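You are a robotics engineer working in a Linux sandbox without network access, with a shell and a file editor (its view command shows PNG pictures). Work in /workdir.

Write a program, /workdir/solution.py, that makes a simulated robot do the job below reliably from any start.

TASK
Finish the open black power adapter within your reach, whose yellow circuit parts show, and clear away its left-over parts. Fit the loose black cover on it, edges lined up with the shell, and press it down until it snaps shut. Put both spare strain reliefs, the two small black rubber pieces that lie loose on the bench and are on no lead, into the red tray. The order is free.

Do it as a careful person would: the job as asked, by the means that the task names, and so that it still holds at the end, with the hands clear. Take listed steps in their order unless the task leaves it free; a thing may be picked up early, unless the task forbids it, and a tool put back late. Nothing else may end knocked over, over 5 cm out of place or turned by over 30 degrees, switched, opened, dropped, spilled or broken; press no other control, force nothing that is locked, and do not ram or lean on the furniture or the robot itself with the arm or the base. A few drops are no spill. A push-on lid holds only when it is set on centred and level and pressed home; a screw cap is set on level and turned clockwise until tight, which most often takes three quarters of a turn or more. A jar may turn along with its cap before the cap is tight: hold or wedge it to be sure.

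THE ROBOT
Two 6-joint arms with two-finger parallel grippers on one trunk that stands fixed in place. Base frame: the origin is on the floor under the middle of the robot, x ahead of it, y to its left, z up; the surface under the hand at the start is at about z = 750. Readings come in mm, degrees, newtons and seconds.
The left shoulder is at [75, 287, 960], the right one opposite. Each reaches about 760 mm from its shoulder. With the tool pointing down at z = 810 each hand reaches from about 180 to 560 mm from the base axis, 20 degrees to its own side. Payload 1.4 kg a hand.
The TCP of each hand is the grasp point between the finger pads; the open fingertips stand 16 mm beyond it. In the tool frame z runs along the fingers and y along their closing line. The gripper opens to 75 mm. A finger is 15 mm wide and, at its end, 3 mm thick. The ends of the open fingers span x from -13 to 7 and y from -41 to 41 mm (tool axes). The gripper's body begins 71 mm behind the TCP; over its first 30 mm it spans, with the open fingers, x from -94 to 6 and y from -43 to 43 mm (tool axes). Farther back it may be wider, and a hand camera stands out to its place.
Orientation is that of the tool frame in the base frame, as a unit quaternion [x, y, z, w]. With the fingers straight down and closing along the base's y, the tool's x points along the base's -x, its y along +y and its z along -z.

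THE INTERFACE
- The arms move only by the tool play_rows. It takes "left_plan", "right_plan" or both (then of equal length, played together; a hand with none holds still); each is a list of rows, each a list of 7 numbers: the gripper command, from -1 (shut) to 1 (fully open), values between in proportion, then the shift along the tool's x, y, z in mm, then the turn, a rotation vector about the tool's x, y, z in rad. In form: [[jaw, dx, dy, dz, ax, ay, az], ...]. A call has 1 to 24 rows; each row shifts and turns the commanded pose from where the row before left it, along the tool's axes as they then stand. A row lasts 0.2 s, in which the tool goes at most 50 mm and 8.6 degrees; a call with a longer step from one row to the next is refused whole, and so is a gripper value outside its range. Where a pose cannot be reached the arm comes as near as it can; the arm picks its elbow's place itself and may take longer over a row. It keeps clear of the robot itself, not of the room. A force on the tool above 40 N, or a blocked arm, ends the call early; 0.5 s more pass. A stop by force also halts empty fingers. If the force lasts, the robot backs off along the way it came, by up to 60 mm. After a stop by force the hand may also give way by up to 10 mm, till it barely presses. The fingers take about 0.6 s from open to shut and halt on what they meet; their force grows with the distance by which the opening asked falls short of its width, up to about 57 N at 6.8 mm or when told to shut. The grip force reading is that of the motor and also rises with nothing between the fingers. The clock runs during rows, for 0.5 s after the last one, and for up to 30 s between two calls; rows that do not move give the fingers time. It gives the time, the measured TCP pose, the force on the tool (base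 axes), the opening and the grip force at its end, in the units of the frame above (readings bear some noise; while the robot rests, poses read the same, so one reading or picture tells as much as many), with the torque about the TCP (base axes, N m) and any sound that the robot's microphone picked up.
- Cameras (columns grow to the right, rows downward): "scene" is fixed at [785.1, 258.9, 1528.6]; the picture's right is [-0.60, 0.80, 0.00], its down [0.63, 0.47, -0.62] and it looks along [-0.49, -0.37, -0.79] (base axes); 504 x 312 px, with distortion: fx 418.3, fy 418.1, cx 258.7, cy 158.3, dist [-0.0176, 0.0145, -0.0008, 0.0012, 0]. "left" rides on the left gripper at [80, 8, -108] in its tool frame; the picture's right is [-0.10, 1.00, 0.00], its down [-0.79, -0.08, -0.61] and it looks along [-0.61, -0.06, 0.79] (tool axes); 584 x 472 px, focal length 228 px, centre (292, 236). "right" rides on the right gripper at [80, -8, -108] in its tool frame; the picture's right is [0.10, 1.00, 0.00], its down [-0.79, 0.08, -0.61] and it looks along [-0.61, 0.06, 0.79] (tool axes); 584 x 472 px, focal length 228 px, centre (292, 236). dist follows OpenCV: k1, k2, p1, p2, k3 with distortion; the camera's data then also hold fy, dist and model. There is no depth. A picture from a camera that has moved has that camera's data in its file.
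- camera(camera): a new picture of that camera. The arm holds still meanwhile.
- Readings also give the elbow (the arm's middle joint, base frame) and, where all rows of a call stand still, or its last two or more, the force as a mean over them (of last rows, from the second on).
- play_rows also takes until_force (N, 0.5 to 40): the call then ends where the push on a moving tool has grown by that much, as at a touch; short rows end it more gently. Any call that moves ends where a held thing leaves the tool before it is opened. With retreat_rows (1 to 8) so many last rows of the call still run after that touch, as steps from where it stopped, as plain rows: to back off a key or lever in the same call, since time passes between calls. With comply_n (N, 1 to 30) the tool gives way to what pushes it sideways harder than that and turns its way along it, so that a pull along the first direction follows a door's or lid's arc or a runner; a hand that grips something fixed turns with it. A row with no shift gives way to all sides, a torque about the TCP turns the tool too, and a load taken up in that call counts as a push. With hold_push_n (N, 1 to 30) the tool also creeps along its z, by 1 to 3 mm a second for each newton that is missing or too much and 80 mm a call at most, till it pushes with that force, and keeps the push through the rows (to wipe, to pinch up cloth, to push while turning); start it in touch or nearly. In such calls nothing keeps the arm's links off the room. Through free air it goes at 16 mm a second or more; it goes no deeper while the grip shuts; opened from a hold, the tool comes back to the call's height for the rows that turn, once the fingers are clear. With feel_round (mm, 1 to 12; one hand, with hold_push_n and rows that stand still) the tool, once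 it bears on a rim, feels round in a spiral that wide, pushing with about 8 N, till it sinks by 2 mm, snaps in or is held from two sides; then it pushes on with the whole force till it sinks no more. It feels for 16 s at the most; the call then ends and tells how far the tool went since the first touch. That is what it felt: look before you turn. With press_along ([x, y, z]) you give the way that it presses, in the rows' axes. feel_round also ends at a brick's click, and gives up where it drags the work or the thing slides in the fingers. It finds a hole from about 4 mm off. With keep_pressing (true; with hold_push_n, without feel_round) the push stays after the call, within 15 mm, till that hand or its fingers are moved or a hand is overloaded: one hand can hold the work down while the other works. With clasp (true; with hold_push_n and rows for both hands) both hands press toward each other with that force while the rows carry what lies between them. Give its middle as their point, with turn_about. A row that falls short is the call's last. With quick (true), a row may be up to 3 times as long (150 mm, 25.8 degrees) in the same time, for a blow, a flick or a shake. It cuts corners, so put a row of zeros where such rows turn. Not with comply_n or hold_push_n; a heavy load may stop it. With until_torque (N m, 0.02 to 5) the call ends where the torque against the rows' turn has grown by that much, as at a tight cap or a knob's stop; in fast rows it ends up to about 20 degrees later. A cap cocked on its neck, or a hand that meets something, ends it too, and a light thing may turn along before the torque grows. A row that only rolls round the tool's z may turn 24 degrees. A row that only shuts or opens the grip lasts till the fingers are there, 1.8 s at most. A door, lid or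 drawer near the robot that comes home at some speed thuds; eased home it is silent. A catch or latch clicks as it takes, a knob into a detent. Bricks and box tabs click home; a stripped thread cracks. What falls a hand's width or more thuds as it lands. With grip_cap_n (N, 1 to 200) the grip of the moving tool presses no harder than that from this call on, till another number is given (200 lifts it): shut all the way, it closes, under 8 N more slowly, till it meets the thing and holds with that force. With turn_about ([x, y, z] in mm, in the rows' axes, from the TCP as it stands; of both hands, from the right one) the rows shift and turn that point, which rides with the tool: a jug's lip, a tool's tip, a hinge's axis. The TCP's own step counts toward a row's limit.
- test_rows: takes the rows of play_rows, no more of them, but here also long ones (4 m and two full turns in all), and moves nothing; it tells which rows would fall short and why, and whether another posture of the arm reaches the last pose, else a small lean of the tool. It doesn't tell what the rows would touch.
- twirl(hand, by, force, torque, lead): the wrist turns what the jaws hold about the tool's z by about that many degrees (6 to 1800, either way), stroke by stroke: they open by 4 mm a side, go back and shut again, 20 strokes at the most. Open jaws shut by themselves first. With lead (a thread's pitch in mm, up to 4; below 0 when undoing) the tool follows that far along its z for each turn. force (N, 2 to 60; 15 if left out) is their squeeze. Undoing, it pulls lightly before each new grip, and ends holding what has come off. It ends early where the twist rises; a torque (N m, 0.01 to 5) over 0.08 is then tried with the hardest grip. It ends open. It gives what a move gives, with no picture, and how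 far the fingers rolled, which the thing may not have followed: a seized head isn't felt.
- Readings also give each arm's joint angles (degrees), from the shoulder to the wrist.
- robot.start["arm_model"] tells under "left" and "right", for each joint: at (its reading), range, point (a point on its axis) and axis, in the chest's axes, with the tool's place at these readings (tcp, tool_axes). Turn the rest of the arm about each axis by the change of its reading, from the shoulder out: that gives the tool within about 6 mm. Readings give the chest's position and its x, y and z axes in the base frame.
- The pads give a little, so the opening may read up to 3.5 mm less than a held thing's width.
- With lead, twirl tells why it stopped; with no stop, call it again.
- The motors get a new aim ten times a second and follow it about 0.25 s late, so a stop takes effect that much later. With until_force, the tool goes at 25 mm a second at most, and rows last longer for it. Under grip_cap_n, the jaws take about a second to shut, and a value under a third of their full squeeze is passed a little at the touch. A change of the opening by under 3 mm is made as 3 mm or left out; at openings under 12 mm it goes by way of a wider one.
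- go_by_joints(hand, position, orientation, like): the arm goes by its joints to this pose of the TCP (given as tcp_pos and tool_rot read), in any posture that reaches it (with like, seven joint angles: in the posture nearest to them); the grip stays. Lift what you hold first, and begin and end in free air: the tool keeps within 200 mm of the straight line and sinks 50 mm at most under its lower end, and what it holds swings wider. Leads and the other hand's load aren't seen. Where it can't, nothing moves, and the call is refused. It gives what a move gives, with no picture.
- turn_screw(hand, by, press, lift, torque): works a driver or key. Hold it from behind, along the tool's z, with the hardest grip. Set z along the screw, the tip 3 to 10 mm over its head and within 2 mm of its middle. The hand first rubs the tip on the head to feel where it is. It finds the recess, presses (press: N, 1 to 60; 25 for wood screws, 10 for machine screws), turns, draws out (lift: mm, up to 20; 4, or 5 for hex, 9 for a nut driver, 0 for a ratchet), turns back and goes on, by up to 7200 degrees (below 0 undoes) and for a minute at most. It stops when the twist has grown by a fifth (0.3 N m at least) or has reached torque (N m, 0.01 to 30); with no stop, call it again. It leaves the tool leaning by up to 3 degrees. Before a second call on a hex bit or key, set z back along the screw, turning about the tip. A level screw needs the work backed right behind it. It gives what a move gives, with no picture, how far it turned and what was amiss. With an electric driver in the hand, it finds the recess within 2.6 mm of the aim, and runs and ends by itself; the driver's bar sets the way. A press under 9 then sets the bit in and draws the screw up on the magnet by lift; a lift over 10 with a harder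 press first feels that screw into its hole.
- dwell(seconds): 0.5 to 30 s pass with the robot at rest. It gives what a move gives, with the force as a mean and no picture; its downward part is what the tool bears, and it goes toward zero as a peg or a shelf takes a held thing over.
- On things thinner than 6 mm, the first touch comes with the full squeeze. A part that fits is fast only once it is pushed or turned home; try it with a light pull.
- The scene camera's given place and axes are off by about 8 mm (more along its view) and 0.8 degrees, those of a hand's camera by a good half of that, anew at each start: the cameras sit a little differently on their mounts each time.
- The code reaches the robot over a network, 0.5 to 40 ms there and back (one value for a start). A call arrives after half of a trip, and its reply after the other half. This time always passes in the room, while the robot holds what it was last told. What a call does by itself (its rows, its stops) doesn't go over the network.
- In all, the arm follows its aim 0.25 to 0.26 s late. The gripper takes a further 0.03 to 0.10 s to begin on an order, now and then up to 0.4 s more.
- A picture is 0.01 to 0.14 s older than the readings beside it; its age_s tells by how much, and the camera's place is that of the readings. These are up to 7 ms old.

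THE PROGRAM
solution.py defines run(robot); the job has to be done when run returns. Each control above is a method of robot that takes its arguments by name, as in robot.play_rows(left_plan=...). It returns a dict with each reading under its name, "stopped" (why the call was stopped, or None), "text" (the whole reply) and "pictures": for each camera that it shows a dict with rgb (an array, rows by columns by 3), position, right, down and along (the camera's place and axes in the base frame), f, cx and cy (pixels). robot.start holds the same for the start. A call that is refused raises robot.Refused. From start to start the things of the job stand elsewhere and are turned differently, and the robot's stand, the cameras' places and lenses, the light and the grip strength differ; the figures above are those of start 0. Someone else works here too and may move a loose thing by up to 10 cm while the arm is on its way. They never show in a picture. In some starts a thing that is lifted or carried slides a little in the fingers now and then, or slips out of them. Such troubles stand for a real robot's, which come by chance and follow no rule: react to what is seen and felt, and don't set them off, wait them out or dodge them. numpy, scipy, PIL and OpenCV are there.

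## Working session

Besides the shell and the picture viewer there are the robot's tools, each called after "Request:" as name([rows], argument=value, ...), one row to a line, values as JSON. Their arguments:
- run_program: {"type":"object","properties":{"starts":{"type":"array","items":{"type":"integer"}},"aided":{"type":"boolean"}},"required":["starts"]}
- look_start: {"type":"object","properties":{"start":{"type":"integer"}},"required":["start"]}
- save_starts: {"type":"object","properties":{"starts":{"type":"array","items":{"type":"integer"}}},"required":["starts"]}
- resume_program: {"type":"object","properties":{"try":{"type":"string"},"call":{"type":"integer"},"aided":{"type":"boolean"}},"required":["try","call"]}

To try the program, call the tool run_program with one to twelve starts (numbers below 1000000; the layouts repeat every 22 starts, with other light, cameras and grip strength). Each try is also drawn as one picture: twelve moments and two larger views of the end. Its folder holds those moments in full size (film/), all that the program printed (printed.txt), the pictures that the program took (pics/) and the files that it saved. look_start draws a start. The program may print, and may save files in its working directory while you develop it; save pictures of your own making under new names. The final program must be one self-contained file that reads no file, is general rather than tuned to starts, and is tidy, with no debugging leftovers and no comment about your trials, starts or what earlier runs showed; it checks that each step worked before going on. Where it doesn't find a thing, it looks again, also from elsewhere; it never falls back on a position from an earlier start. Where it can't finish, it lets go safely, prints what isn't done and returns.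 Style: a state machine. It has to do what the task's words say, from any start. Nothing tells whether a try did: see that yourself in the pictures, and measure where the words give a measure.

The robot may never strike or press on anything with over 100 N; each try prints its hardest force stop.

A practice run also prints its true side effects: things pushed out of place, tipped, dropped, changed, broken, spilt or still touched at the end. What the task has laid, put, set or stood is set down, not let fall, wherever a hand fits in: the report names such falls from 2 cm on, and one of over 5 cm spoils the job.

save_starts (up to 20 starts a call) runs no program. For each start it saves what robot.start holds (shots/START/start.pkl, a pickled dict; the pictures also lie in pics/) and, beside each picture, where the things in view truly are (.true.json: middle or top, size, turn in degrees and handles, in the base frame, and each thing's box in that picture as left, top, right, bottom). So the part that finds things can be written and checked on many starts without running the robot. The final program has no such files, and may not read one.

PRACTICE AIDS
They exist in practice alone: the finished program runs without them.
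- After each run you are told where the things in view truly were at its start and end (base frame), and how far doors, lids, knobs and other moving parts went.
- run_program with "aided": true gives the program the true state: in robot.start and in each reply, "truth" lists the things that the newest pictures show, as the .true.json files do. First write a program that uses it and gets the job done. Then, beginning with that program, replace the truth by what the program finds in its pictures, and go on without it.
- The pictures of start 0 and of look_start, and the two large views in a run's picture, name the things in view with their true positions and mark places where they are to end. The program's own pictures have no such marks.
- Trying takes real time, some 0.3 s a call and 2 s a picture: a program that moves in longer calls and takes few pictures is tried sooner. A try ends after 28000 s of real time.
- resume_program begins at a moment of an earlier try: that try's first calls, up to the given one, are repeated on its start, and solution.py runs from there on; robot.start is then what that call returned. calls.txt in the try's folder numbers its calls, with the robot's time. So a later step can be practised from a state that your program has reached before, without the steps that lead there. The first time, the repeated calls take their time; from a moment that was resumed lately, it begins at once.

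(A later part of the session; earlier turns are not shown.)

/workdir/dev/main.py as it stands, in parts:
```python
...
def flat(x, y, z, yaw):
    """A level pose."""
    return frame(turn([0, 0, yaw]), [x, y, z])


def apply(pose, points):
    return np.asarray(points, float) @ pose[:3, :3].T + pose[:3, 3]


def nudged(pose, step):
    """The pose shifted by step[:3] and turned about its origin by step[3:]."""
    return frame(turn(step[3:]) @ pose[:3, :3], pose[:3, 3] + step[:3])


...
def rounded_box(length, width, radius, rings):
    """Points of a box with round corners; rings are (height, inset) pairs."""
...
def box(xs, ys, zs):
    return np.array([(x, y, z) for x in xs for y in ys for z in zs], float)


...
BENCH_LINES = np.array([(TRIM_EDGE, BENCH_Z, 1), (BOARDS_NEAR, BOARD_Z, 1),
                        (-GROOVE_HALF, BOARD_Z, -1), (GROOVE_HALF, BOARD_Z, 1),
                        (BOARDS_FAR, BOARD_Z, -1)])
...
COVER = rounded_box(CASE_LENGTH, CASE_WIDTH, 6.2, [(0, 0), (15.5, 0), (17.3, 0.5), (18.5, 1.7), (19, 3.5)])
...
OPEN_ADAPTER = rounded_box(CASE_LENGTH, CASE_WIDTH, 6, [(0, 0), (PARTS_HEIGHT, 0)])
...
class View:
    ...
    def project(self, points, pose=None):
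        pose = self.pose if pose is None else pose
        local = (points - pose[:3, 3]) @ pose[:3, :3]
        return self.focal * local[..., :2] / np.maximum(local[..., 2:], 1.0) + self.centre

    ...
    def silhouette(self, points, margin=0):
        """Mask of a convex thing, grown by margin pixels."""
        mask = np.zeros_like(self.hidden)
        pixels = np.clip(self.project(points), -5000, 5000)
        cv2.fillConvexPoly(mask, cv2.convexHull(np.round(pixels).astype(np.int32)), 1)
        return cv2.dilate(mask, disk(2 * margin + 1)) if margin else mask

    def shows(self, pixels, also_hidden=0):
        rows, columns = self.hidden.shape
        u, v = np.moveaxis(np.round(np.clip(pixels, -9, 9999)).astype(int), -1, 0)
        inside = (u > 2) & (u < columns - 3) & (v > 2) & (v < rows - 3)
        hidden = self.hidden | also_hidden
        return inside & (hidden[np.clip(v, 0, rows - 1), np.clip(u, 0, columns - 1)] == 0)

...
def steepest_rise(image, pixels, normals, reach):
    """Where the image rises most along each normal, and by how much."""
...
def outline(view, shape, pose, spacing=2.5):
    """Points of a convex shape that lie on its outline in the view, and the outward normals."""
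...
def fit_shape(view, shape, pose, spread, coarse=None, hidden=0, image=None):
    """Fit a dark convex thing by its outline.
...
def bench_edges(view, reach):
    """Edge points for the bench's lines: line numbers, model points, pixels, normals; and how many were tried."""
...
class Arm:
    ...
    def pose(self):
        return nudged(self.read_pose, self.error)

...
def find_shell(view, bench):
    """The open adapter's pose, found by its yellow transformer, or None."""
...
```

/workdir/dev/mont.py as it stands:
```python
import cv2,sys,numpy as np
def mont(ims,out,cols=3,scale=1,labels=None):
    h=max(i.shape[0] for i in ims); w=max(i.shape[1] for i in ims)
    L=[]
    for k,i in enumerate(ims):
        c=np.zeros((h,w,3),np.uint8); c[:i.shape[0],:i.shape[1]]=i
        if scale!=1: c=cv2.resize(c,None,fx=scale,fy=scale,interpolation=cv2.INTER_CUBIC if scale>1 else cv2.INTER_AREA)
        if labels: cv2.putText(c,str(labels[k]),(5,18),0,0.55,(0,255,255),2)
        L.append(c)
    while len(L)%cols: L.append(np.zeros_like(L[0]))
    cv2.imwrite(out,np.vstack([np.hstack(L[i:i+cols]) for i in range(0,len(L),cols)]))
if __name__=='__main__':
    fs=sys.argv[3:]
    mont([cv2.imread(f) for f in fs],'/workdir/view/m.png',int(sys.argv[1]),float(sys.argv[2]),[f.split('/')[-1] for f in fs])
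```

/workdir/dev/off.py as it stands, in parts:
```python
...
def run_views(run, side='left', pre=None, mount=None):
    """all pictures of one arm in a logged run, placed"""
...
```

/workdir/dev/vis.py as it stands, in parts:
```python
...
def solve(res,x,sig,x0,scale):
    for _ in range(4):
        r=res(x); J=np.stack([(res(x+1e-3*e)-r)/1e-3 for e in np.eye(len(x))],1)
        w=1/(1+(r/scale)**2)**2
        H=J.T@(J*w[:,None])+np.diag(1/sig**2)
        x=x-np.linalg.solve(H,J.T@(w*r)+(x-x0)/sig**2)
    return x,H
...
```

Request:
run_program(starts=[6,11], aided=true)

```text
start 6: the program ran to its end; ended at 40 s after 49 calls; force stops 0; side effects: none; picture: runs/015_start6/film.png
truly, at the start (base frame, mm): closed power adapter middle [489.0, 84.0, 772.0], turned -133.0 degrees; spare strain relief middle [359.0, 197.0, 754.0], turned 35.0 degrees; red reject tray middle [586.0, -67.0, 775.0], turned -144.0 degrees; spare strain relief middle [452.0, -46.0, 760.0], turned -60.0 degrees; white rag middle [220.0, -60.0, 762.0], its own corners [[306.0, -40.0, 760.0], [252.0, -66.0, 753.0], [191.0, -156.0, 758.0], [138.0, 30.0, 742.0]], 49% lying open; strain relief middle [435.0, 112.0, 773.0], turned -133.0 degrees; output lead middle [419.0, 170.0, 756.0]; coiled lead middle [471.0, 250.0, 755.0], turned 47.0 degrees; plug lead middle [496.0, 296.0, 752.0]; white rag middle [366.0, -293.0, 764.0], its own corners [[446.0, -257.0, 755.0], [387.0, -282.0, 751.0], [265.0, -352.0, 753.0], [365.0, -171.0, 751.0]], 40% lying open; adapter cover middle [559.0, 149.0, 765.0], turned -135.0 degrees; barrel plug middle [547.0, 330.0, 755.0], turned -135.0 degrees
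truly, at the end (base frame, mm): closed power adapter middle [489.0, 84.0, 772.0], turned -133.0 degrees; spare strain relief middle [359.0, 197.0, 754.0], turned 35.0 degrees; red reject tray middle [586.0, -67.0, 775.0], turned -144.0 degrees; spare strain relief middle [452.0, -46.0, 760.0], turned -60.0 degrees; adapter cover middle [559.0, 149.0, 765.0], turned -135.0 degrees; strain relief middle [435.0, 112.0, 773.0], turned -133.0 degrees; output lead middle [419.0, 170.0, 756.0]; coiled lead middle [471.0, 250.0, 755.0], turned 47.0 degrees; plug lead middle [496.0, 296.0, 752.0]; barrel plug middle [547.0, 330.0, 755.0], turned -135.0 degrees; white rag middle [220.0, -60.0, 762.0], its own corners [[306.0, -40.0, 760.0], [252.0, -66.0, 753.0], [191.0, -156.0, 758.0], [138.0, 30.0, 742.0]], 49% lying open; white rag middle [366.0, -293.0, 764.0], its own corners [[446.0, -257.0, 755.0], [387.0, -282.0, 751.0], [265.0, -352.0, 753.0], [365.0, -171.0, 751.0]], 40% lying open; aluminium profile middle [707.0, -170.0, 770.0], turned -133.0 degrees; yellow earth lead middle [959.0, 33.0, 880.0]
err [-14.9   0.   -2.1   0.5   0.4   4.6]
mount [ 1.2  2.5 -6.4] 1.0
shell [-16.1 106.  756.    0.    0.    2.3] 0.8490566037735849 cover [-11.6 201.2 755.7  -0.3  -0.2   0.1] 0.8582089552238806

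start 11: the program ran to its end; ended at 40 s after 49 calls; force stops 0; side effects: none; picture: runs/015_start11/film.png
truly, at the start (base frame, mm): closed power adapter middle [489.0, 84.0, 772.0], turned -133.0 degrees; spare strain relief middle [290.0, 85.0, 754.0], turned -105.0 degrees; red reject tray middle [573.0, -78.0, 775.0], turned -135.0 degrees; spare strain relief middle [517.0, 6.0, 760.0], turned -67.0 degrees; white rag middle [220.0, -60.0, 762.0], its own corners [[306.0, -40.0, 760.0], [252.0, -66.0, 753.0], [191.0, -156.0, 758.0], [138.0, 30.0, 742.0]], 49% lying open; strain relief middle [435.0, 112.0, 773.0], turned -133.0 degrees; output lead middle [420.0, 169.0, 756.0]; coiled lead middle [471.0, 250.0, 755.0], turned 47.0 degrees; adapter cover middle [559.0, 148.0, 765.0], turned -135.0 degrees; white rag middle [366.0, -293.0, 764.0], its own corners [[446.0, -257.0, 755.0], [386.0, -282.0, 751.0], [265.0, -352.0, 753.0], [365.0, -171.0, 751.0]], 40% lying open; plug lead middle [496.0, 296.0, 752.0]; barrel plug middle [547.0, 330.0, 755.0], turned -135.0 degrees
truly, at the end (base frame, mm): closed power adapter middle [489.0, 84.0, 772.0], turned -133.0 degrees; spare strain relief middle [290.0, 85.0, 754.0], turned -105.0 degrees; red reject tray middle [573.0, -78.0, 775.0], turned -135.0 degrees; spare strain relief middle [517.0, 6.0, 760.0], turned -67.0 degrees; adapter cover middle [559.0, 148.0, 765.0], turned -135.0 degrees; strain relief middle [435.0, 112.0, 773.0], turned -133.0 degrees; output lead middle [420.0, 169.0, 756.0]; coiled lead middle [471.0, 250.0, 755.0], turned 47.0 degrees; plug lead middle [496.0, 296.0, 752.0]; barrel plug middle [547.0, 330.0, 755.0], turned -135.0 degrees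; white rag middle [220.0, -60.0, 762.0], its own corners [[306.0, -40.0, 760.0], [252.0, -66.0, 753.0], [191.0, -156.0, 758.0], [138.0, 30.0, 742.0]], 49% lying open; white rag middle [366.0, -293.0, 764.0], its own corners [[446.0, -257.0, 755.0], [386.0, -282.0, 751.0], [265.0, -352.0, 753.0], [365.0, -171.0, 751.0]], 40% lying open; aluminium profile middle [707.0, -170.0, 770.0], turned -133.0 degrees; yellow earth lead middle [959.0, 33.0, 880.0]
err [-8.3  0.  -5.5  4.3 -2.7  1.4]
mount [-1.9  2.3  1.6] 0.9272727272727272
shell [-16.2 117.2 756.    0.    0.    1.5] 0.6379310344827587 cover [-11.1 211.3 754.8  -0.7   0.    0.7] 0.8540145985401459
```

```bash
cd /workdir/dev && cat > cal4.py <<'EOF'
from off import *
import main
from scipy.optimize import least_squares
from scipy.sparse import lil_matrix
np.set_printoptions(precision=2,suppress=True,linewidth=200)
names='sL sW sr sf sH li lh cL cW cr cf cH sx syaw cx cy cyaw tx tz nx nz g1 g2 fx fz ex'.split()
g0=dict(sL=104,sW=58,sr=6,sf=3.5,sH=17,li=2.2,lh=18.5,cL=104,cW=58,cr=6,cf=4,cH=19,sx=-16.2,syaw=2,cx=-11.6,cy=95.2,cyaw=0,tx=-170,tz=750,nx=-66.3,nz=756,g1=-13.15,g2=13.15,fx=74.8,fz=756,ex=0)
def fil(f,n=4): a=np.linspace(0,np.pi/2,n); return f*(1-np.sin(a)),f*(1-np.cos(a))
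def shapes(g):
    i,h=fil(g['sf']); S=rounded_box(g['sL'],g['sW'],g['sr'],list(zip(h,i))+[(g['sH'],0)])
    i,h=fil(g['cf']); C=rounded_box(g['cL'],g['cW'],g['cr'],[(0,0)]+list(zip(g['cH']-h,i)))
    return S,C,flat(g['sx'],0,756,g['syaw']),flat(g['cx'],g['cy'],756,g['cyaw'])
def lines(g): return np.array([(g['tx'],g['tz'],1),(g['nx'],g['nz'],1),(g['g1'],756,-1),(g['g2'],756,1),(g['fx'],g['fz'],-1)])
def lip(g): y=np.arange(-9,20,1.); return np.c_[0*y-g['sL']/2+g['li'],y,0*y+g['lh']]
def hulldist(px,e):
    if not len(e): return np.zeros(0)
    h=px[cv2.convexHull(px.astype(np.float32),returnPoints=False)[:,0]]; d=np.roll(h,-1,0)-h; ok=norm(d,axis=1)>.05; h,d=h[ok],d[ok]; n=d[:,::-1]*[1,-1]/norm(d,axis=1)[:,None]
    n*=np.sign(np.sum(n*(h-px.mean(0)),1))[:,None]
    return (e@n.T-np.sum(h*n,1)).max(1)
def linedist(a,b,e):
    d=(b-a)/norm(b-a); return (e-a)@np.array([d[1],-d[0]])
def whiteline(v):
    return v.silhouette(box((-66.5,-66.2),(-80,80),(750,756)),3)
V=[]
for run in ('015_start6','015_start11'):
    B,W=run_views(run); sh,_=find_shell(W[4],B)
    for v in W[5:]:
        v.pose=flat(0,-sh[1,3],0,0)@v.pose; g=g0; S,C,ps,pc=shapes(g)
        c,s=fit_shape(v,COVER,pc,[.3,6,0,0,0,.3],[0,8,0,0,0,0]); v.pose=flat(0,pc[1,3]-c[1,3],0,0)@v.pose; V.append(v)
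g=dict(g0)
for it,reach in enumerate((3,2,2)):
    S,C,ps,pc=shapes(g); main.BENCH_LINES[:]=lines(g); main.BOARDS_NEAR=g['nx']; D=[]
    for v in V:
        d={}; ad=v.silhouette(apply(ps,OPEN_ADAPTER),3); cv=v.silhouette(apply(pc,C),3); wl=whiteline(v)
        parts=v.silhouette(apply(ps,box((-46,48),(-25,25),(17,33))),1)|v.silhouette(apply(ps,box((-74,-48),(-23.5,-12.5),(12,22))),1)
        for key,sh,p,hid in (('s',S,ps,parts|cv|wl),('c',C,pc,ad|wl)):
            pts,n=outline(v,sh,p); px=v.project(apply(p,pts)); ok=v.shows(px,hid); e,r=steepest_rise(v.lightness,px[ok],n[ok],reach); d[key]=e[r>35]
        pts=apply(ps,lip(g)); px=v.project(pts); n=(px[-1]-px[0])[::-1]*[1,-1]; n/=norm(n); n*=np.sign(n@(v.project(pts[0]+[1,0,0])-px[0]))
        ok=v.shows(px,cv)&(v.pose[0,3]<-85); e,r=steepest_rise(v.lightness,px[ok],np.tile(n,(ok.sum(),1)),reach); d['l']=e[r>35]
        keep=v.hidden.copy(); v.hidden|=ad|cv; ln,pt,e,n,_=bench_edges(v,reach); v.hidden=keep; d['b']=[(k,e[ln==k][::2]) for k in range(5)]
        D.append(d)
    def res_view(v,d,g,geo,pose):
        S,C,ps,pc=geo; out=[hulldist(v.project(apply(ps,S),pose),d['s'])-g['ex'],hulldist(v.project(apply(pc,C),pose),d['c'])-g['ex']]
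        a,b=v.project(apply(ps,lip(g)[[0,-1]]),pose); out.append(linedist(a,b,d['l']))
        for k,e in d['b']:
            x,z,_=lines(g)[k]; Rm=pose[:3,:3]; nrm=Rm.T@np.cross(np.array([x,0,z])-pose[:3,3],[0,1,0]); out.append((np.c_[(e-v.centre),np.full(len(e),v.focal)]@nrm)/norm(nrm[:2])*.7)
        return out
    prior=np.array([dict(sL=.2,sW=.2,cL=.2,cW=.2,g1=1,g2=1,syaw=1,cyaw=.05,cH=.3).get(n,3) for n in names])
    def res(x):
        gg=dict(zip(names,x)); geo=shapes(gg)
        return np.concatenate([np.concatenate(res_view(v,d,gg,geo,nudged(v.pose,x[len(names)+6*k:][:6]))) for k,(v,d) in enumerate(zip(V,D))]+[(x[:len(names)]-[g0[n] for n in names])/prior,[(gg['g1']+gg['g2'])*20]])
    sizes=[len(np.concatenate(res_view(v,d,g,shapes(g),v.pose))) for v,d in zip(V,D)]; N=len(names)
    x=np.r_[[g[n] for n in names],np.zeros(6*len(V))]; own=np.r_[np.repeat(np.arange(len(V)),sizes),-np.ones(N+1,int)]
    for _ in range(4):
        r=res(x); J=np.zeros((len(r),len(x)))
        for k in range(N): xx=x.copy(); xx[k]+=.01; J[:,k]=(res(xx)-r)/.01
        for k in range(6):
            xx=x.copy(); xx[N+k::6]+=.01; dr=(res(xx)-r)/.01; m=own>=0; J[np.flatnonzero(m),N+6*own[m]+k]=dr[m]
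        w=np.where(own>=0,1/(1+(r/.6)**2),3); x=x-np.linalg.solve((J.T*w)@J+1e-3*np.eye(len(x)),(J.T*w)@r)
    g=dict(zip(names,x))
    for k,v in enumerate(V): v.pose=nudged(v.pose,x[N+6*k:][:6])
    print({n:round(float(g[n]),2) for n in names},np.median(abs(r)))
for v,d in zip(V,D): print(v.call,v.pose[:3,3].round(),[(len(o),round(float(np.median(o)),1)) if len(o) else 0 for o in res_view(v,d,g,shapes(g),v.pose)[:3]],end=' ; ')
pickle.dump((g,V),open('cal4.pkl','wb'))
EOF
time python3 cal4.py
```

```text
{'sL': 103.99, 'sW': 58.01, 'sr': 6.25, 'sf': 2.34, 'sH': 16.85, 'li': 1.95, 'lh': 18.21, 'cL': 104.03, 'cW': 57.96, 'cr': 6.01, 'cf': 3.83, 'cH': 19.11, 'sx': -15.88, 'syaw': 2.0, 'cx': -11.83, 'cy': 95.28, 'cyaw': -0.0, 'tx': -170.38, 'tz': 749.47, 'nx': -65.96, 'nz': 755.43, 'g1': -13.17, 'g2': 13.17, 'fx': 74.1, 'fz': 756.0, 'ex': -0.23} 0.11212247472829906
{'sL': 103.99, 'sW': 58.0, 'sr': 6.26, 'sf': 2.37, 'sH': 16.85, 'li': 1.9, 'lh': 18.31, 'cL': 104.03, 'cW': 57.95, 'cr': 6.02, 'cf': 3.83, 'cH': 19.11, 'sx': -15.92, 'syaw': 2.0, 'cx': -11.84, 'cy': 95.3, 'cyaw': -0.0, 'tx': -170.43, 'tz': 749.48, 'nx': -65.98, 'nz': 755.43, 'g1': -13.17, 'g2': 13.17, 'fx': 74.13, 'fz': 755.98, 'ex': -0.22} 0.10996961813160895
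{'sL': 103.99, 'sW': 58.0, 'sr': 6.23, 'sf': 2.37, 'sH': 16.86, 'li': 1.88, 'lh': 18.32, 'cL': 104.03, 'cW': 57.95, 'cr': 6.01, 'cf': 3.82, 'cH': 19.1, 'sx': -15.91, 'syaw': 1.99, 'cx': -11.85, 'cy': 95.31, 'cyaw': -0.0, 'tx': -170.47, 'tz': 749.42, 'nx': -65.99, 'nz': 755.43, 'g1': -13.17, 'g2': 13.17, 'fx': 74.16, 'fz': 755.97, 'ex': -0.21} 0.10993351435027615
10 [-128.   10.  906.] [(48, 0.1), (154, 0.1), (29, -0.0)] ; 13 [-135.    8.  928.] [(40, 0.1), (94, 0.0), (29, 0.1)] ; 16 [-126.   12.  870.] [(60, 0.1), (134, 0.1), (29, -0.1)] ; 19 [-131.    8.  949.] [(48, 0.2), (142, 0.0), (29, -0.1)] ; 22 [-134.    7.  979.] [(32, 0.1), (71, 0.1), (29, -0.1)] ; 25 [-129.  -48.  905.] [(40, -0.3), (146, 0.1), (29, -0.1)] ; 28 [-120.  -68.  910.] [(15, -0.0), (80, 0.0), (28, -0.1)] ; 31 [-103.   93.  914.] [(23, -0.1), (153, -0.1), (22, -0.2)] ; 34 [-126.   58.  891.] [(10, 0.1), (141, -0.0), (29, -0.0)] ; 37 [-139.  101.  877.] [(25, 0.0), (145, 0.0), (29, -0.0)] ; 40 [-136.  103.  918.] [(31, 0.0), (144, 0.0), (27, 0.0)] ; 43 [-138.  105.  843.] [(36, 0.2), (166, 0.1), (20, -0.1)] ; 46 [-123.  188.  893.] [(23, 0.2), (128, 0.1), (27, -0.7)] ; 49 [-44. 166. 922.] [(43, 0.2), (147, 0.0), 0] ; 10 [-120.    9.  904.] [(50, -0.1), (138, -0.0), (29, 0.2)] ; 13 [-130.   10.  920.] [(39, -0.0), (89, -0.0), (29, 0.4)] ; 16 [-121.    7.  872.] [(57, -0.1), (103, -0.0), (29, -0.0)] ; 19 [-124.    9.  942.] [(47, -0.0), (118, -0.1), (28, 0.2)] ; 22 [-133.    8.  963.] [(34, -0.1), (62, -0.1), (29, 0.3)] ; 25 [-126.  -52.  900.] [(16, -0.1), (129, -0.1), (27, 0.2)] ; 28 [-114.  -71.  904.] [(12, -0.3), (82, -0.1), (24, 0.1)] ; 31 [-100.   91.  904.] [(20, -0.3), (156, -0.1), (14, 0.2)] ; 34 [-119.   57.  890.] [(11, -0.1), (135, -0.1), (29, 0.1)] ; 37 [-132.  104.  876.] [(20, -0.3), (149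, -0.1), (28, 0.1)] ; 40 [-131.  106.  916.] [(17, -0.2), (142, -0.1), (27, 0.2)] ; 43 [-133.  103.  842.] [(13, -0.1), (175, -0.0), (18, 0.2)] ; 46 [-115.  191.  889.] [(21, 0.0), (120, 0.0), (18, -1.4)] ; 49 [-45. 162. 914.] [(45, -0.1), (148, -0.0), 0] ; 
real	0m26.517s
user	0m24.989s
sys	0m3.990s
```

```bash
cd /workdir; ls; ls src dev runs; wc -l src/*.py dev/*.py; cat src/a_base.py
```

```text
__pycache__
dev
pics
runs
shots
solution.py
src
start0
view
dev:
__pycache__
an1.py
an2.py
an3.py
an4.py
an5.py
an6.py
an7.py
an8.py
build.sh
cal1.pkl
cal1.py
cal2.pkl
cal2.py
cal3.py
cal4.pkl
cal4.py
kin.py
lib0.py
logtail.py
main.py
mont.py
off.py
plot.py
rect.py
show.py
t1.py
t2.py
t3.py
t4.py
t5.py
v13.pkl
v14.pkl
vis.py
x1.py
x2.py
x3.py
x4.py

runs:
003_start0
004_start1
004_start2
005_start12
005_start19
005_start4
005_start9
006_start0
007_start0
008_start0
009_start1
009_start2
010_start0
011_start1
011_start3
012_start3
013_start3
014_start3
015_start11
015_start6

src:
a_base.py
b_vision.py
c_arm.py
d_things.py
   132 src/a_base.py
   320 src/b_vision.py
   188 src/c_arm.py
   108 src/d_things.py
    23 dev/an1.py
    16 dev/an2.py
    14 dev/an3.py
    12 dev/an4.py
    23 dev/an5.py
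    17 dev/an6.py
    19 dev/an7.py
    12 dev/an8.py
    83 dev/cal1.py
    52 dev/cal2.py
    65 dev/cal3.py
    64 dev/cal4.py
    39 dev/kin.py
    35 dev/lib0.py
    25 dev/logtail.py
   748 dev/main.py
    14 dev/mont.py
    58 dev/off.py
    16 dev/plot.py
    32 dev/rect.py
     9 dev/show.py
    14 dev/t1.py
    21 dev/t2.py
    14 dev/t3.py
    11 dev/t4.py
     9 dev/t5.py
    65 dev/vis.py
    64 dev/x1.py
    25 dev/x2.py
    21 dev/x3.py
    28 dev/x4.py
  2396 total
"""Close the open power adapter and put both spare strain reliefs into the red tray.

All geometry is reckoned in the bench frame: x runs across the bench, away from
the robot, from the middle of the groove; y runs along the bench, from straight
ahead of the robot; z is the height over the floor. Lengths are in mm and angles in degrees.

The arms' readings are some way off the truth, so every picture is first placed
by the bench's long edges, and the fingertips in it tell where the hand is.
"""
import cv2
import numpy as np
from numpy.linalg import inv, norm
from scipy.spatial.transform import Rotation


# ---------------------------------------------------------------- geometry

def frame(rotation, position):
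    pose = np.eye(4)
    pose[:3, :3] = rotation
    pose[:3, 3] = position
    return pose


def turn(rotvec):
    return Rotation.from_rotvec(rotvec, degrees=True).as_matrix()


def flat(x, y, z, yaw):
    """A level pose."""
    return frame(turn([0, 0, yaw]), [x, y, z])


def apply(pose, points):
    return np.asarray(points, float) @ pose[:3, :3].T + pose[:3, 3]


def nudged(pose, step):
    """The pose shifted by step[:3] and turned about its origin by step[3:]."""
    return frame(turn(step[3:]) @ pose[:3, :3], pose[:3, 3] + step[:3])


def raised(pose, height):
    return frame(pose[:3, :3], pose[:3, 3] + [0, 0, height])


def between(a, b):
    """The step that nudges pose a into pose b."""
    rotation = Rotation.from_matrix(b[:3, :3] @ a[:3, :3].T)
    return np.r_[b[:3, 3] - a[:3, 3], rotation.as_rotvec(degrees=True)]


def yaw_of(pose):
    return np.degrees(np.arctan2(pose[1, 0], pose[0, 0]))


def tilt_of(pose):
    return np.degrees(np.arccos(min(abs(pose[2, 2]), 1.0)))


def wrapped(angle, period=360):
    return (angle + period / 2) % period - period / 2


def pointing(yaw, lean=0.0, roll=0.0):
    """Tool axes: fingers down, the camera looking toward yaw, the tips leant that way."""
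    return turn([0, 0, yaw]) @ turn([roll, 0, 0]) @ turn([0, -lean, 0]) @ np.diag([-1.0, 1, -1])


def rounded_box(length, width, radius, rings):
    """Points of a box with round corners; rings are (height, inset) pairs."""
    points = []
    for height, inset in rings:
        for quarter, (sx, sy) in enumerate(((1, 1), (-1, 1), (-1, -1), (1, -1))):
            angle = np.linspace(0, np.pi / 2, 7) + quarter * np.pi / 2
            points.append(np.c_[sx * (length / 2 - radius) + (radius - inset) * np.cos(angle),
                                sy * (width / 2 - radius) + (radius - inset) * np.sin(angle),
                                np.full(7, height)])
    return np.vstack(points)


def box(xs, ys, zs):
    return np.array([(x, y, z) for x in xs for y in ys for z in zs], float)


# ------------------------------------------------------------ known shapes

BENCH_Z, BOARD_Z, GROOVE_Z = 750.0, 756.0, 749.0
BENCH_EDGE, TRIM_EDGE, BOARDS_NEAR, GROOVE_HALF, BOARDS_FAR = -200.0, -170.0, -66.3, 13.15, 74.8
# The long edges of the wood: x, z and the side on which the wood lies.
BENCH_LINES = np.array([(TRIM_EDGE, BENCH_Z, 1), (BOARDS_NEAR, BOARD_Z, 1),
                        (-GROOVE_HALF, BOARD_Z, -1), (GROOVE_HALF, BOARD_Z, 1),
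                        (BOARDS_FAR, BOARD_Z, -1)])

BOARD_COLOUR = np.array([190.0, 143, 82])

CASE_LENGTH, CASE_WIDTH = 104.0, 58.0
COVER_HEIGHT, SHELL_HEIGHT, PARTS_HEIGHT = 19.0, 17.0, 33.0
COVER = rounded_box(CASE_LENGTH, CASE_WIDTH, 6.2, [(0, 0), (15.5, 0), (17.3, 0.5), (18.5, 1.7), (19, 3.5)])
SHELL = rounded_box(CASE_LENGTH, CASE_WIDTH, 6.6, [(0, 2), (0.6, 0.6), (2, 0), (SHELL_HEIGHT, 0)])
OPEN_ADAPTER = rounded_box(CASE_LENGTH, CASE_WIDTH, 6, [(0, 0), (PARTS_HEIGHT, 0)])

TRANSFORMER, LEAD_EXIT = (-8.0, 2.0), -17.0      # in the shell, whose x points away from the lead

TRAY_RIM_Z, TRAY_FLOOR_Z = 800.0, 752.5
TRAY = rounded_box(200, 150, 12, [(0, 12), (47, 4), (47, 0), (50, 0)])

FULL_OPENING, TIP_Z = 75.0, 16.0


def fingertip(opening, side):
    """The last 14 mm of a finger, in the tool frame."""
    return np.vstack([box((6, -4.6 - 0.8 * back), side * (opening / 2 + np.array([0, 2.6 + 0.18 * back])),
                          [TIP_Z - back]) for back in (0, 14)])


def hand_parts(opening):
    """Convex parts that together enclose the hand, in the tool frame."""
    parts = [box((8, -94), (-opening / 2 - 30, opening / 2 + 30), (-66, -140)),
             box((8, -94), (-50, 50), (-68, -140))]
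    for side in (1, -1):
        root = box((6, -75), side * (opening / 2 + np.array([0, 28])), [-66])
        parts.append(np.vstack([fingertip(opening, side), root]))
    return parts


def surface_height(x):
    x = np.asarray(x, float)
    height = np.where((x > BOARDS_NEAR) & (x < BOARDS_FAR), BOARD_Z, BENCH_Z)
    return np.where(abs(x) < GROOVE_HALF, GROOVE_Z, height)
```

```bash
cd /workdir; cat src/b_vision.py
```

```text
# ---------------------------------------------------------------- pictures

def sample(image, pixels):
    pixels = np.asarray(pixels, np.float32)
    grid = pixels.reshape(-1, pixels.shape[-2], 2)
    values = cv2.remap(image, grid[..., 0], grid[..., 1], cv2.INTER_LINEAR, borderMode=cv2.BORDER_REPLICATE)
    return values.reshape(pixels.shape[:-1] + image.shape[2:])


def disk(size):
    return cv2.getStructuringElement(cv2.MORPH_ELLIPSE, (size, size))


def ramp(value, low, high):
    return np.clip((value - low) / (high - low), 0, 1)


def woodiness(rgb):
    r, g, b = np.moveaxis(rgb, -1, 0) + 1
    hue = (g - b) / np.maximum(r - b, 1)
    return ramp((r - b) / (r + b), 0.06, 0.14) * ramp(hue, 0.2, 0.3) * ramp(hue, 0.95, 0.85) * ramp(r, 50, 70)


class View:
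    """A picture, the pose of its camera, and the pixels that the hand hides."""

    def __init__(self, picture):
        self.rgb = picture["rgb"].astype(np.float32)
        r, g, b = np.moveaxis(self.rgb, -1, 0)
        self.warmth = r - b
        # Low on black things alone, also where they shine.
        self.lightness = 0.65 * (r + np.maximum(r - b, 0) + np.maximum(2 * g - r - b, 0))
        self.focal = picture["f"]
        self.centre = np.array([picture["cx"], picture["cy"]]) - 0.5
        axes = np.array([picture["right"], picture["down"], picture["along"]], float).T
        self.pose = frame(Rotation.from_matrix(axes).as_matrix(), picture["position"])
        self.hidden = np.zeros(r.shape, np.uint8)
        self.gain = np.ones(3, np.float32)
        self.placed = False

    @property
    def middle(self):
        """The y along the bench about which the camera sees it."""
        eye, axis = self.pose[:3, 3], self.pose[:3, 2]
        return np.clip(eye[1] + axis[1] * (eye[2] - BOARD_Z) / max(-axis[2], 0.5), -150, 150)

    def balance(self):
        """Find the gains that give the boards their usual colour."""
        spots = box((-55, -40, -25, 25, 45, 65), self.middle + np.arange(-300, 300, 10), [BOARD_Z])
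        pixels = self.project(spots)
        colours = sample(self.rgb, pixels)[self.shows(pixels)]
        colours = colours[woodiness(colours) > 0.5]
        if len(colours) > 20:
            self.gain = np.float32(BOARD_COLOUR / np.median(colours, axis=0))

    def project(self, points, pose=None):
        pose = self.pose if pose is None else pose
        local = (points - pose[:3, 3]) @ pose[:3, :3]
        return self.focal * local[..., :2] / np.maximum(local[..., 2:], 1.0) + self.centre

    def rays(self, pixels):
        return np.c_[(pixels - self.centre) / self.focal, np.ones(len(pixels))] @ self.pose[:3, :3].T

    def silhouette(self, points, margin=0):
        """Mask of a convex thing, grown by margin pixels."""
        mask = np.zeros_like(self.hidden)
        pixels = np.clip(self.project(points), -5000, 5000)
        cv2.fillConvexPoly(mask, cv2.convexHull(np.round(pixels).astype(np.int32)), 1)
        return cv2.dilate(mask, disk(2 * margin + 1)) if margin else mask

    def shows(self, pixels, also_hidden=0):
        rows, columns = self.hidden.shape
        u, v = np.moveaxis(np.round(np.clip(pixels, -9, 9999)).astype(int), -1, 0)
        inside = (u > 2) & (u < columns - 3) & (v > 2) & (v < rows - 3)
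        hidden = self.hidden | also_hidden
        return inside & (hidden[np.clip(v, 0, rows - 1), np.clip(u, 0, columns - 1)] == 0)

    def downward_pixels(self):
        """A thin grid of the free pixels that look down, and their rays."""
        rows, columns = self.hidden.shape
        pixels = np.mgrid[6:columns:7, 6:rows:6].reshape(2, -1).T
        rays = self.rays(pixels)
        keep = self.shows(pixels) & (rays[:, 2] < -0.3 * norm(rays, axis=1))
        return pixels[keep], rays[keep]


class TopView:
    """A picture redrawn on a level plane, one pixel a mm; rows run along x."""

    def __init__(self, view, height, xs=(-220, 220), ys=(-400, 330)):
        self.origin = np.array([xs[0], ys[0]])
        self.x, self.y = np.mgrid[xs[0]:xs[1], ys[0]:ys[1]]
        points = np.dstack([self.x, self.y, np.broadcast_to(height, self.x.shape)])
        self.pixels = view.project(points)
        rays = points - view.pose[:3, 3]
        self.valid = view.shows(self.pixels) & (rays[..., 2] < -0.3 * norm(rays, axis=2))
        self.rgb = sample(view.rgb, self.pixels) * view.gain

    def blobs(self, mask):
        """The points (x, y) of each connected part of the mask, the largest first."""
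        count, labels = cv2.connectedComponents((mask & self.valid).astype(np.uint8))
        cells = np.argwhere(labels)
        owner = labels[cells[:, 0], cells[:, 1]]
        return sorted((cells[owner == k] + self.origin for k in range(1, count)), key=len, reverse=True)


# ----------------------------------------------------------- model fitting

def search(score, spread, rounds=10, count=250):
    """The step, of about that spread, with the highest score (cross-entropy method)."""
    random = np.random.default_rng(0)
    spread = np.asarray(spread, float)
    mean, shape = np.zeros(len(spread)), np.eye(len(spread))
    for _ in range(rounds):
        trials = random.multivariate_normal(mean, shape, count)
        best = trials[np.argsort(-score(trials * spread))[:count // 10]]
        shape = 0.7 * (best - mean).T @ (best - mean) / len(best) + 0.15 * shape
        mean = best.mean(axis=0)
    return mean * spread


def robust_fit(residuals, step, spread, scale):
    """Gauss-Newton on residuals in pixels, with a prior of that spread about zero."""
    free = np.flatnonzero(spread)
    prior = (1.5 / np.asarray(spread, float)[free]) ** 2
    step = np.array(step, float)
    for _ in range(4):
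        error = residuals(step)
        slope = np.stack([residuals(step + 1e-3 * np.eye(len(step))[k]) - error for k in free], axis=1) / 1e-3
        weighted = slope.T / (1 + (error / scale) ** 2) ** 2
        step[free] -= np.linalg.solve(weighted @ slope + np.diag(prior), weighted @ error + prior * step[free])
    return step


def steepest_rise(image, pixels, normals, reach):
    """Where the image rises most along each normal, and by how much."""
    if not len(pixels):
        return pixels, np.zeros(0)
    offsets = np.arange(-reach - 1.5, reach + 1.6, 0.5)
    lines = pixels[:, None] + offsets[:, None] * normals[:, None]
    across = (normals[:, ::-1] * [-1, 1])[:, None]
    profile = sum(sample(image, lines + k * across) for k in (-1, 0, 1)) / 3
    rise, offsets = profile[:, 4:] - profile[:, :-4], offsets[3:-3]
    peak = np.argmax(rise[:, 1:-1] * (1 - 0.3 * (offsets / reach) ** 2), axis=1)
    before, top, after = (rise[np.arange(len(peak)), peak + k] for k in range(3))
    shift = offsets[peak] + 0.5 * np.clip(0.5 * (before - after) / np.minimum(before - 2 * top + after, -1e-6), -1, 1)
    return pixels + shift[:, None] * normals, top


def outline(view, shape, pose, spacing=2.5):
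    """Points of a convex shape that lie on its outline in the view, and the outward normals."""
    pixels = view.project(apply(pose, shape))
    first = cv2.convexHull(pixels.astype(np.float32), returnPoints=False)[:, 0]
    second = np.roll(first, -1)
    sides = pixels[second] - pixels[first]
    ends = np.r_[0, np.cumsum(norm(sides, axis=1))]
    places = np.arange(0, ends[-1], max(spacing, ends[-1] / 400))
    side = np.searchsorted(ends, places, "right") - 1
    length = np.diff(ends)[side, None]
    share = (places - ends[side])[:, None] / length
    normals = sides[side, ::-1] * [1, -1] / length
    normals *= np.sign(np.sum(normals * (pixels[first[side]] - pixels.mean(axis=0))))
    return shape[first[side]] * (1 - share) + shape[second[side]] * share, normals


def align_outline(view, image, points, normals, pose, spread):
    """Coarse: the pose near the given one at which the image is brighter just outside the outline."""
    soft = cv2.GaussianBlur(image, (0, 0), 1.2)
    arms = points @ pose[:3, :3].T

    def contrast(steps):
        pixels = view.project(arms @ turn(steps[:, 3:]).transpose(0, 2, 1) + pose[:3, 3] + steps[:, None, :3])
        rise = sample(soft, pixels + 2 * normals) - sample(soft, pixels - 2 * normals)
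        return np.clip(rise, -30, 70).mean(axis=1)

    return nudged(pose, search(contrast, spread))


def fit_shape(view, shape, pose, spread, coarse=None, hidden=0, image=None):
    """Fit a dark convex thing by its outline.

    Gives its pose and the share of its visible outline that lies on an edge.
    """
    image = view.lightness if image is None else image

    def visible_outline(at):
        points, normals = outline(view, shape, at)
        seen = view.shows(view.project(apply(at, points)), hidden)
        return points[seen], normals[seen]

    if len(visible_outline(pose)[0]) < 12:
        return pose, 0.0
    if coarse is not None:
        pose = align_outline(view, image, *visible_outline(pose), pose, coarse)
    step = np.zeros(6)
    for reach in (4, 2.5, 2):
        points, normals = visible_outline(nudged(pose, step))
        edges, rise = steepest_rise(image, view.project(apply(nudged(pose, step), points)), normals, reach)
        clear = rise > 18
        if clear.sum() < 12:
            return pose, 0.0

        def residuals(trial):
            return np.sum((view.project(apply(nudged(pose, trial), points[clear])) - edges[clear]) * normals[clear], 1)

        step = robust_fit(residuals, step, spread, reach / 2.5)
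    return nudged(pose, step), np.sum(abs(residuals(step)) < 1) / len(points)


# --------------------------------------------------------------- the bench

def wood_layout(x):
    """Weights for where the bench shows wood and where it does not."""
    return 1.0 * ((x > TRIM_EDGE) & (x < BOARDS_FAR)) - 2.5 * (abs(x) < GROOVE_HALF)


def bench_match(view, yaw):
    """How well the wood in a view fits a bench turned by yaw, and that bench's distance."""
    pixels, rays = view.downward_pixels()
    spots = view.pose[:2, 3] + rays[:, :2] * (BOARD_Z - view.pose[2, 3]) / rays[:, 2:]
    votes = (woodiness(view.rgb[pixels[:, 1], pixels[:, 0]]) - 0.4) * (norm(spots, axis=1) < 800)
    bins = np.arange(-800, 801, 4)
    profile = np.histogram(spots @ turn([0, 0, yaw])[:2, 0], bins, weights=votes)[0]
    match = np.correlate(profile, wood_layout(np.arange(-200, 201, 4)), "same")
    return match.max(), bins[match.argmax()] + 2


def find_bench(scene, hand_views):
    """The bench frame in the base frame, roughly, from pictures placed in the base frame."""
    yaw = max(np.arange(-70, 70, 1.0), key=lambda angle: bench_match(scene, angle)[0])
    distance = np.median([bench_match(view, yaw)[1] for view in [scene] + hand_views])
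    return flat(distance / np.cos(np.radians(yaw)), 0, 0, yaw)


def align_bench(view, tool, mount, spread):
    """Coarse: the tool pose near the given one at which the wood lies where it should."""
    view.pose = tool @ mount
    pixels, rays = view.downward_pixels()
    votes = woodiness(view.rgb[pixels[:, 1], pixels[:, 0]]) - 0.4
    lever = view.pose[:3, 3] - tool[:3, 3]

    def agreement(steps):
        turns = turn(steps[:, 3:])
        eyes = tool[:3, 3] + steps[:, :3] + turns @ lever
        x = eyes[:, :1] + (BOARD_Z - 2 - eyes[:, 2:]) * (turns[:, 0] @ rays.T) / (turns[:, 2] @ rays.T)
        return wood_layout(x) @ votes - np.sum((steps / np.maximum(spread, 1e-9)) ** 2, axis=1)

    return nudged(tool, search(agreement, spread, rounds=12))


def bench_edges(view, reach):
    """Edge points for the bench's lines: line numbers, model points, pixels, normals; and how many were tried."""
    along = view.middle + 120 * np.sinh(np.linspace(-2, 2, 160))
    lines = np.repeat(np.arange(len(BENCH_LINES)), len(along))
    x, z, side = BENCH_LINES[lines].T
    points = np.c_[x, np.tile(along, len(BENCH_LINES)), z]
    pixels = view.project(points)
    normals = (view.project(points + [0, 1, 0]) - pixels)[:, ::-1] * [-1, 1]
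    normals /= norm(normals, axis=1)[:, None] + 1e-9
    normals *= np.sign(np.sum(normals * (view.project(points + [1, 0, 0]) - pixels), axis=1) * side)[:, None]
    seen = view.shows(pixels) & (apply(inv(view.pose), points)[:, 2] > 20)
    # The boards' near edge is marked by their white face, which shows from the front alone.
    seen &= (x != BOARDS_NEAR) | (view.pose[0, 3] < BOARDS_NEAR - 30)
    edges, rise = steepest_rise(view.warmth, pixels[seen], normals[seen], reach)
    clear = rise > 12
    return lines[seen][clear], points[seen][clear], edges[clear], normals[seen][clear], seen.sum()


def fit_bench(view, tool, mount, spread):
    """Fit the tool pose to the bench's edges; gives it and the share of them that agree."""
    step = np.zeros(6)
    for reach in (7, 4, 2, 2):
        view.pose = nudged(tool, step) @ mount
        lines, points, edges, normals, tried = bench_edges(view, reach)
        if len(lines) < 30:
            return tool, 0.0

        def residuals(trial):
            return np.sum((view.project(points, nudged(tool, trial) @ mount) - edges) * normals, axis=1)

        step = robust_fit(residuals, step, spread, reach / 2.5)
    agreeing = np.bincount(lines[abs(residuals(step)) < 0.8], minlength=len(BENCH_LINES))
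    return nudged(tool, step), agreeing.sum() / tried if np.sum(agreeing >= 8) >= 3 else 0.0


def scene_view(picture, bench):
    """A picture of the fixed camera, placed by the bench's edges."""
    view = View(picture)
    lens = np.array([[picture["f"], 0, view.centre[0]], [0, picture["fy"], view.centre[1]], [0, 0, 1]])
    view = View({**picture, "rgb": cv2.undistort(picture["rgb"], lens, np.asarray(picture["dist"], float))})
    spread, fixed = np.array([14, 0, 4, 0.5, 0.5, 0.8]), np.eye(4)
    view.pose = fit_bench(view, align_bench(view, inv(bench) @ view.pose, fixed, spread), fixed, spread)[0]
    view.balance()
    return view


def fit_mount(views, mount, opening):
    """The camera's true pose on the hand, from the fingertips in pictures at that opening."""
    view = views[0]
    # The fingers stay dark in all the pictures while what lies behind them changes.
    image = np.max([other.lightness for other in views], axis=0)
    kept, view.pose = view.pose, mount
    tips = [outline(view, fingertip(opening, side), np.eye(4), 1.0) for side in (1, -1)]
    points, normals = (np.vstack(part) for part in zip(*tips))
    points, normals = points[points[:, 2] > 4], normals[points[:, 2] > 4]
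    spread = np.array([5, 5, 5, 0, 0, 0])
    step = between(np.eye(4), align_outline(view, image, points, normals, np.eye(4), spread))
    for reach in (3, 2):
        edges, rise = steepest_rise(image, view.project(points + step[:3]), normals, reach)

        def residuals(trial):
            return np.sum((view.project(points + trial[:3]) - edges) * normals, axis=1) * (rise > 25)

        step = robust_fit(residuals, step, spread, reach / 2.5)
    good = (abs(residuals(step)) < 1) & (rise > 25)
    view.pose = kept
    support = min(good[points[:, 1] > 0].mean(), good[points[:, 1] < 0].mean())
    return frame(mount[:3, :3], mount[:3, 3] - step[:3]), support
```

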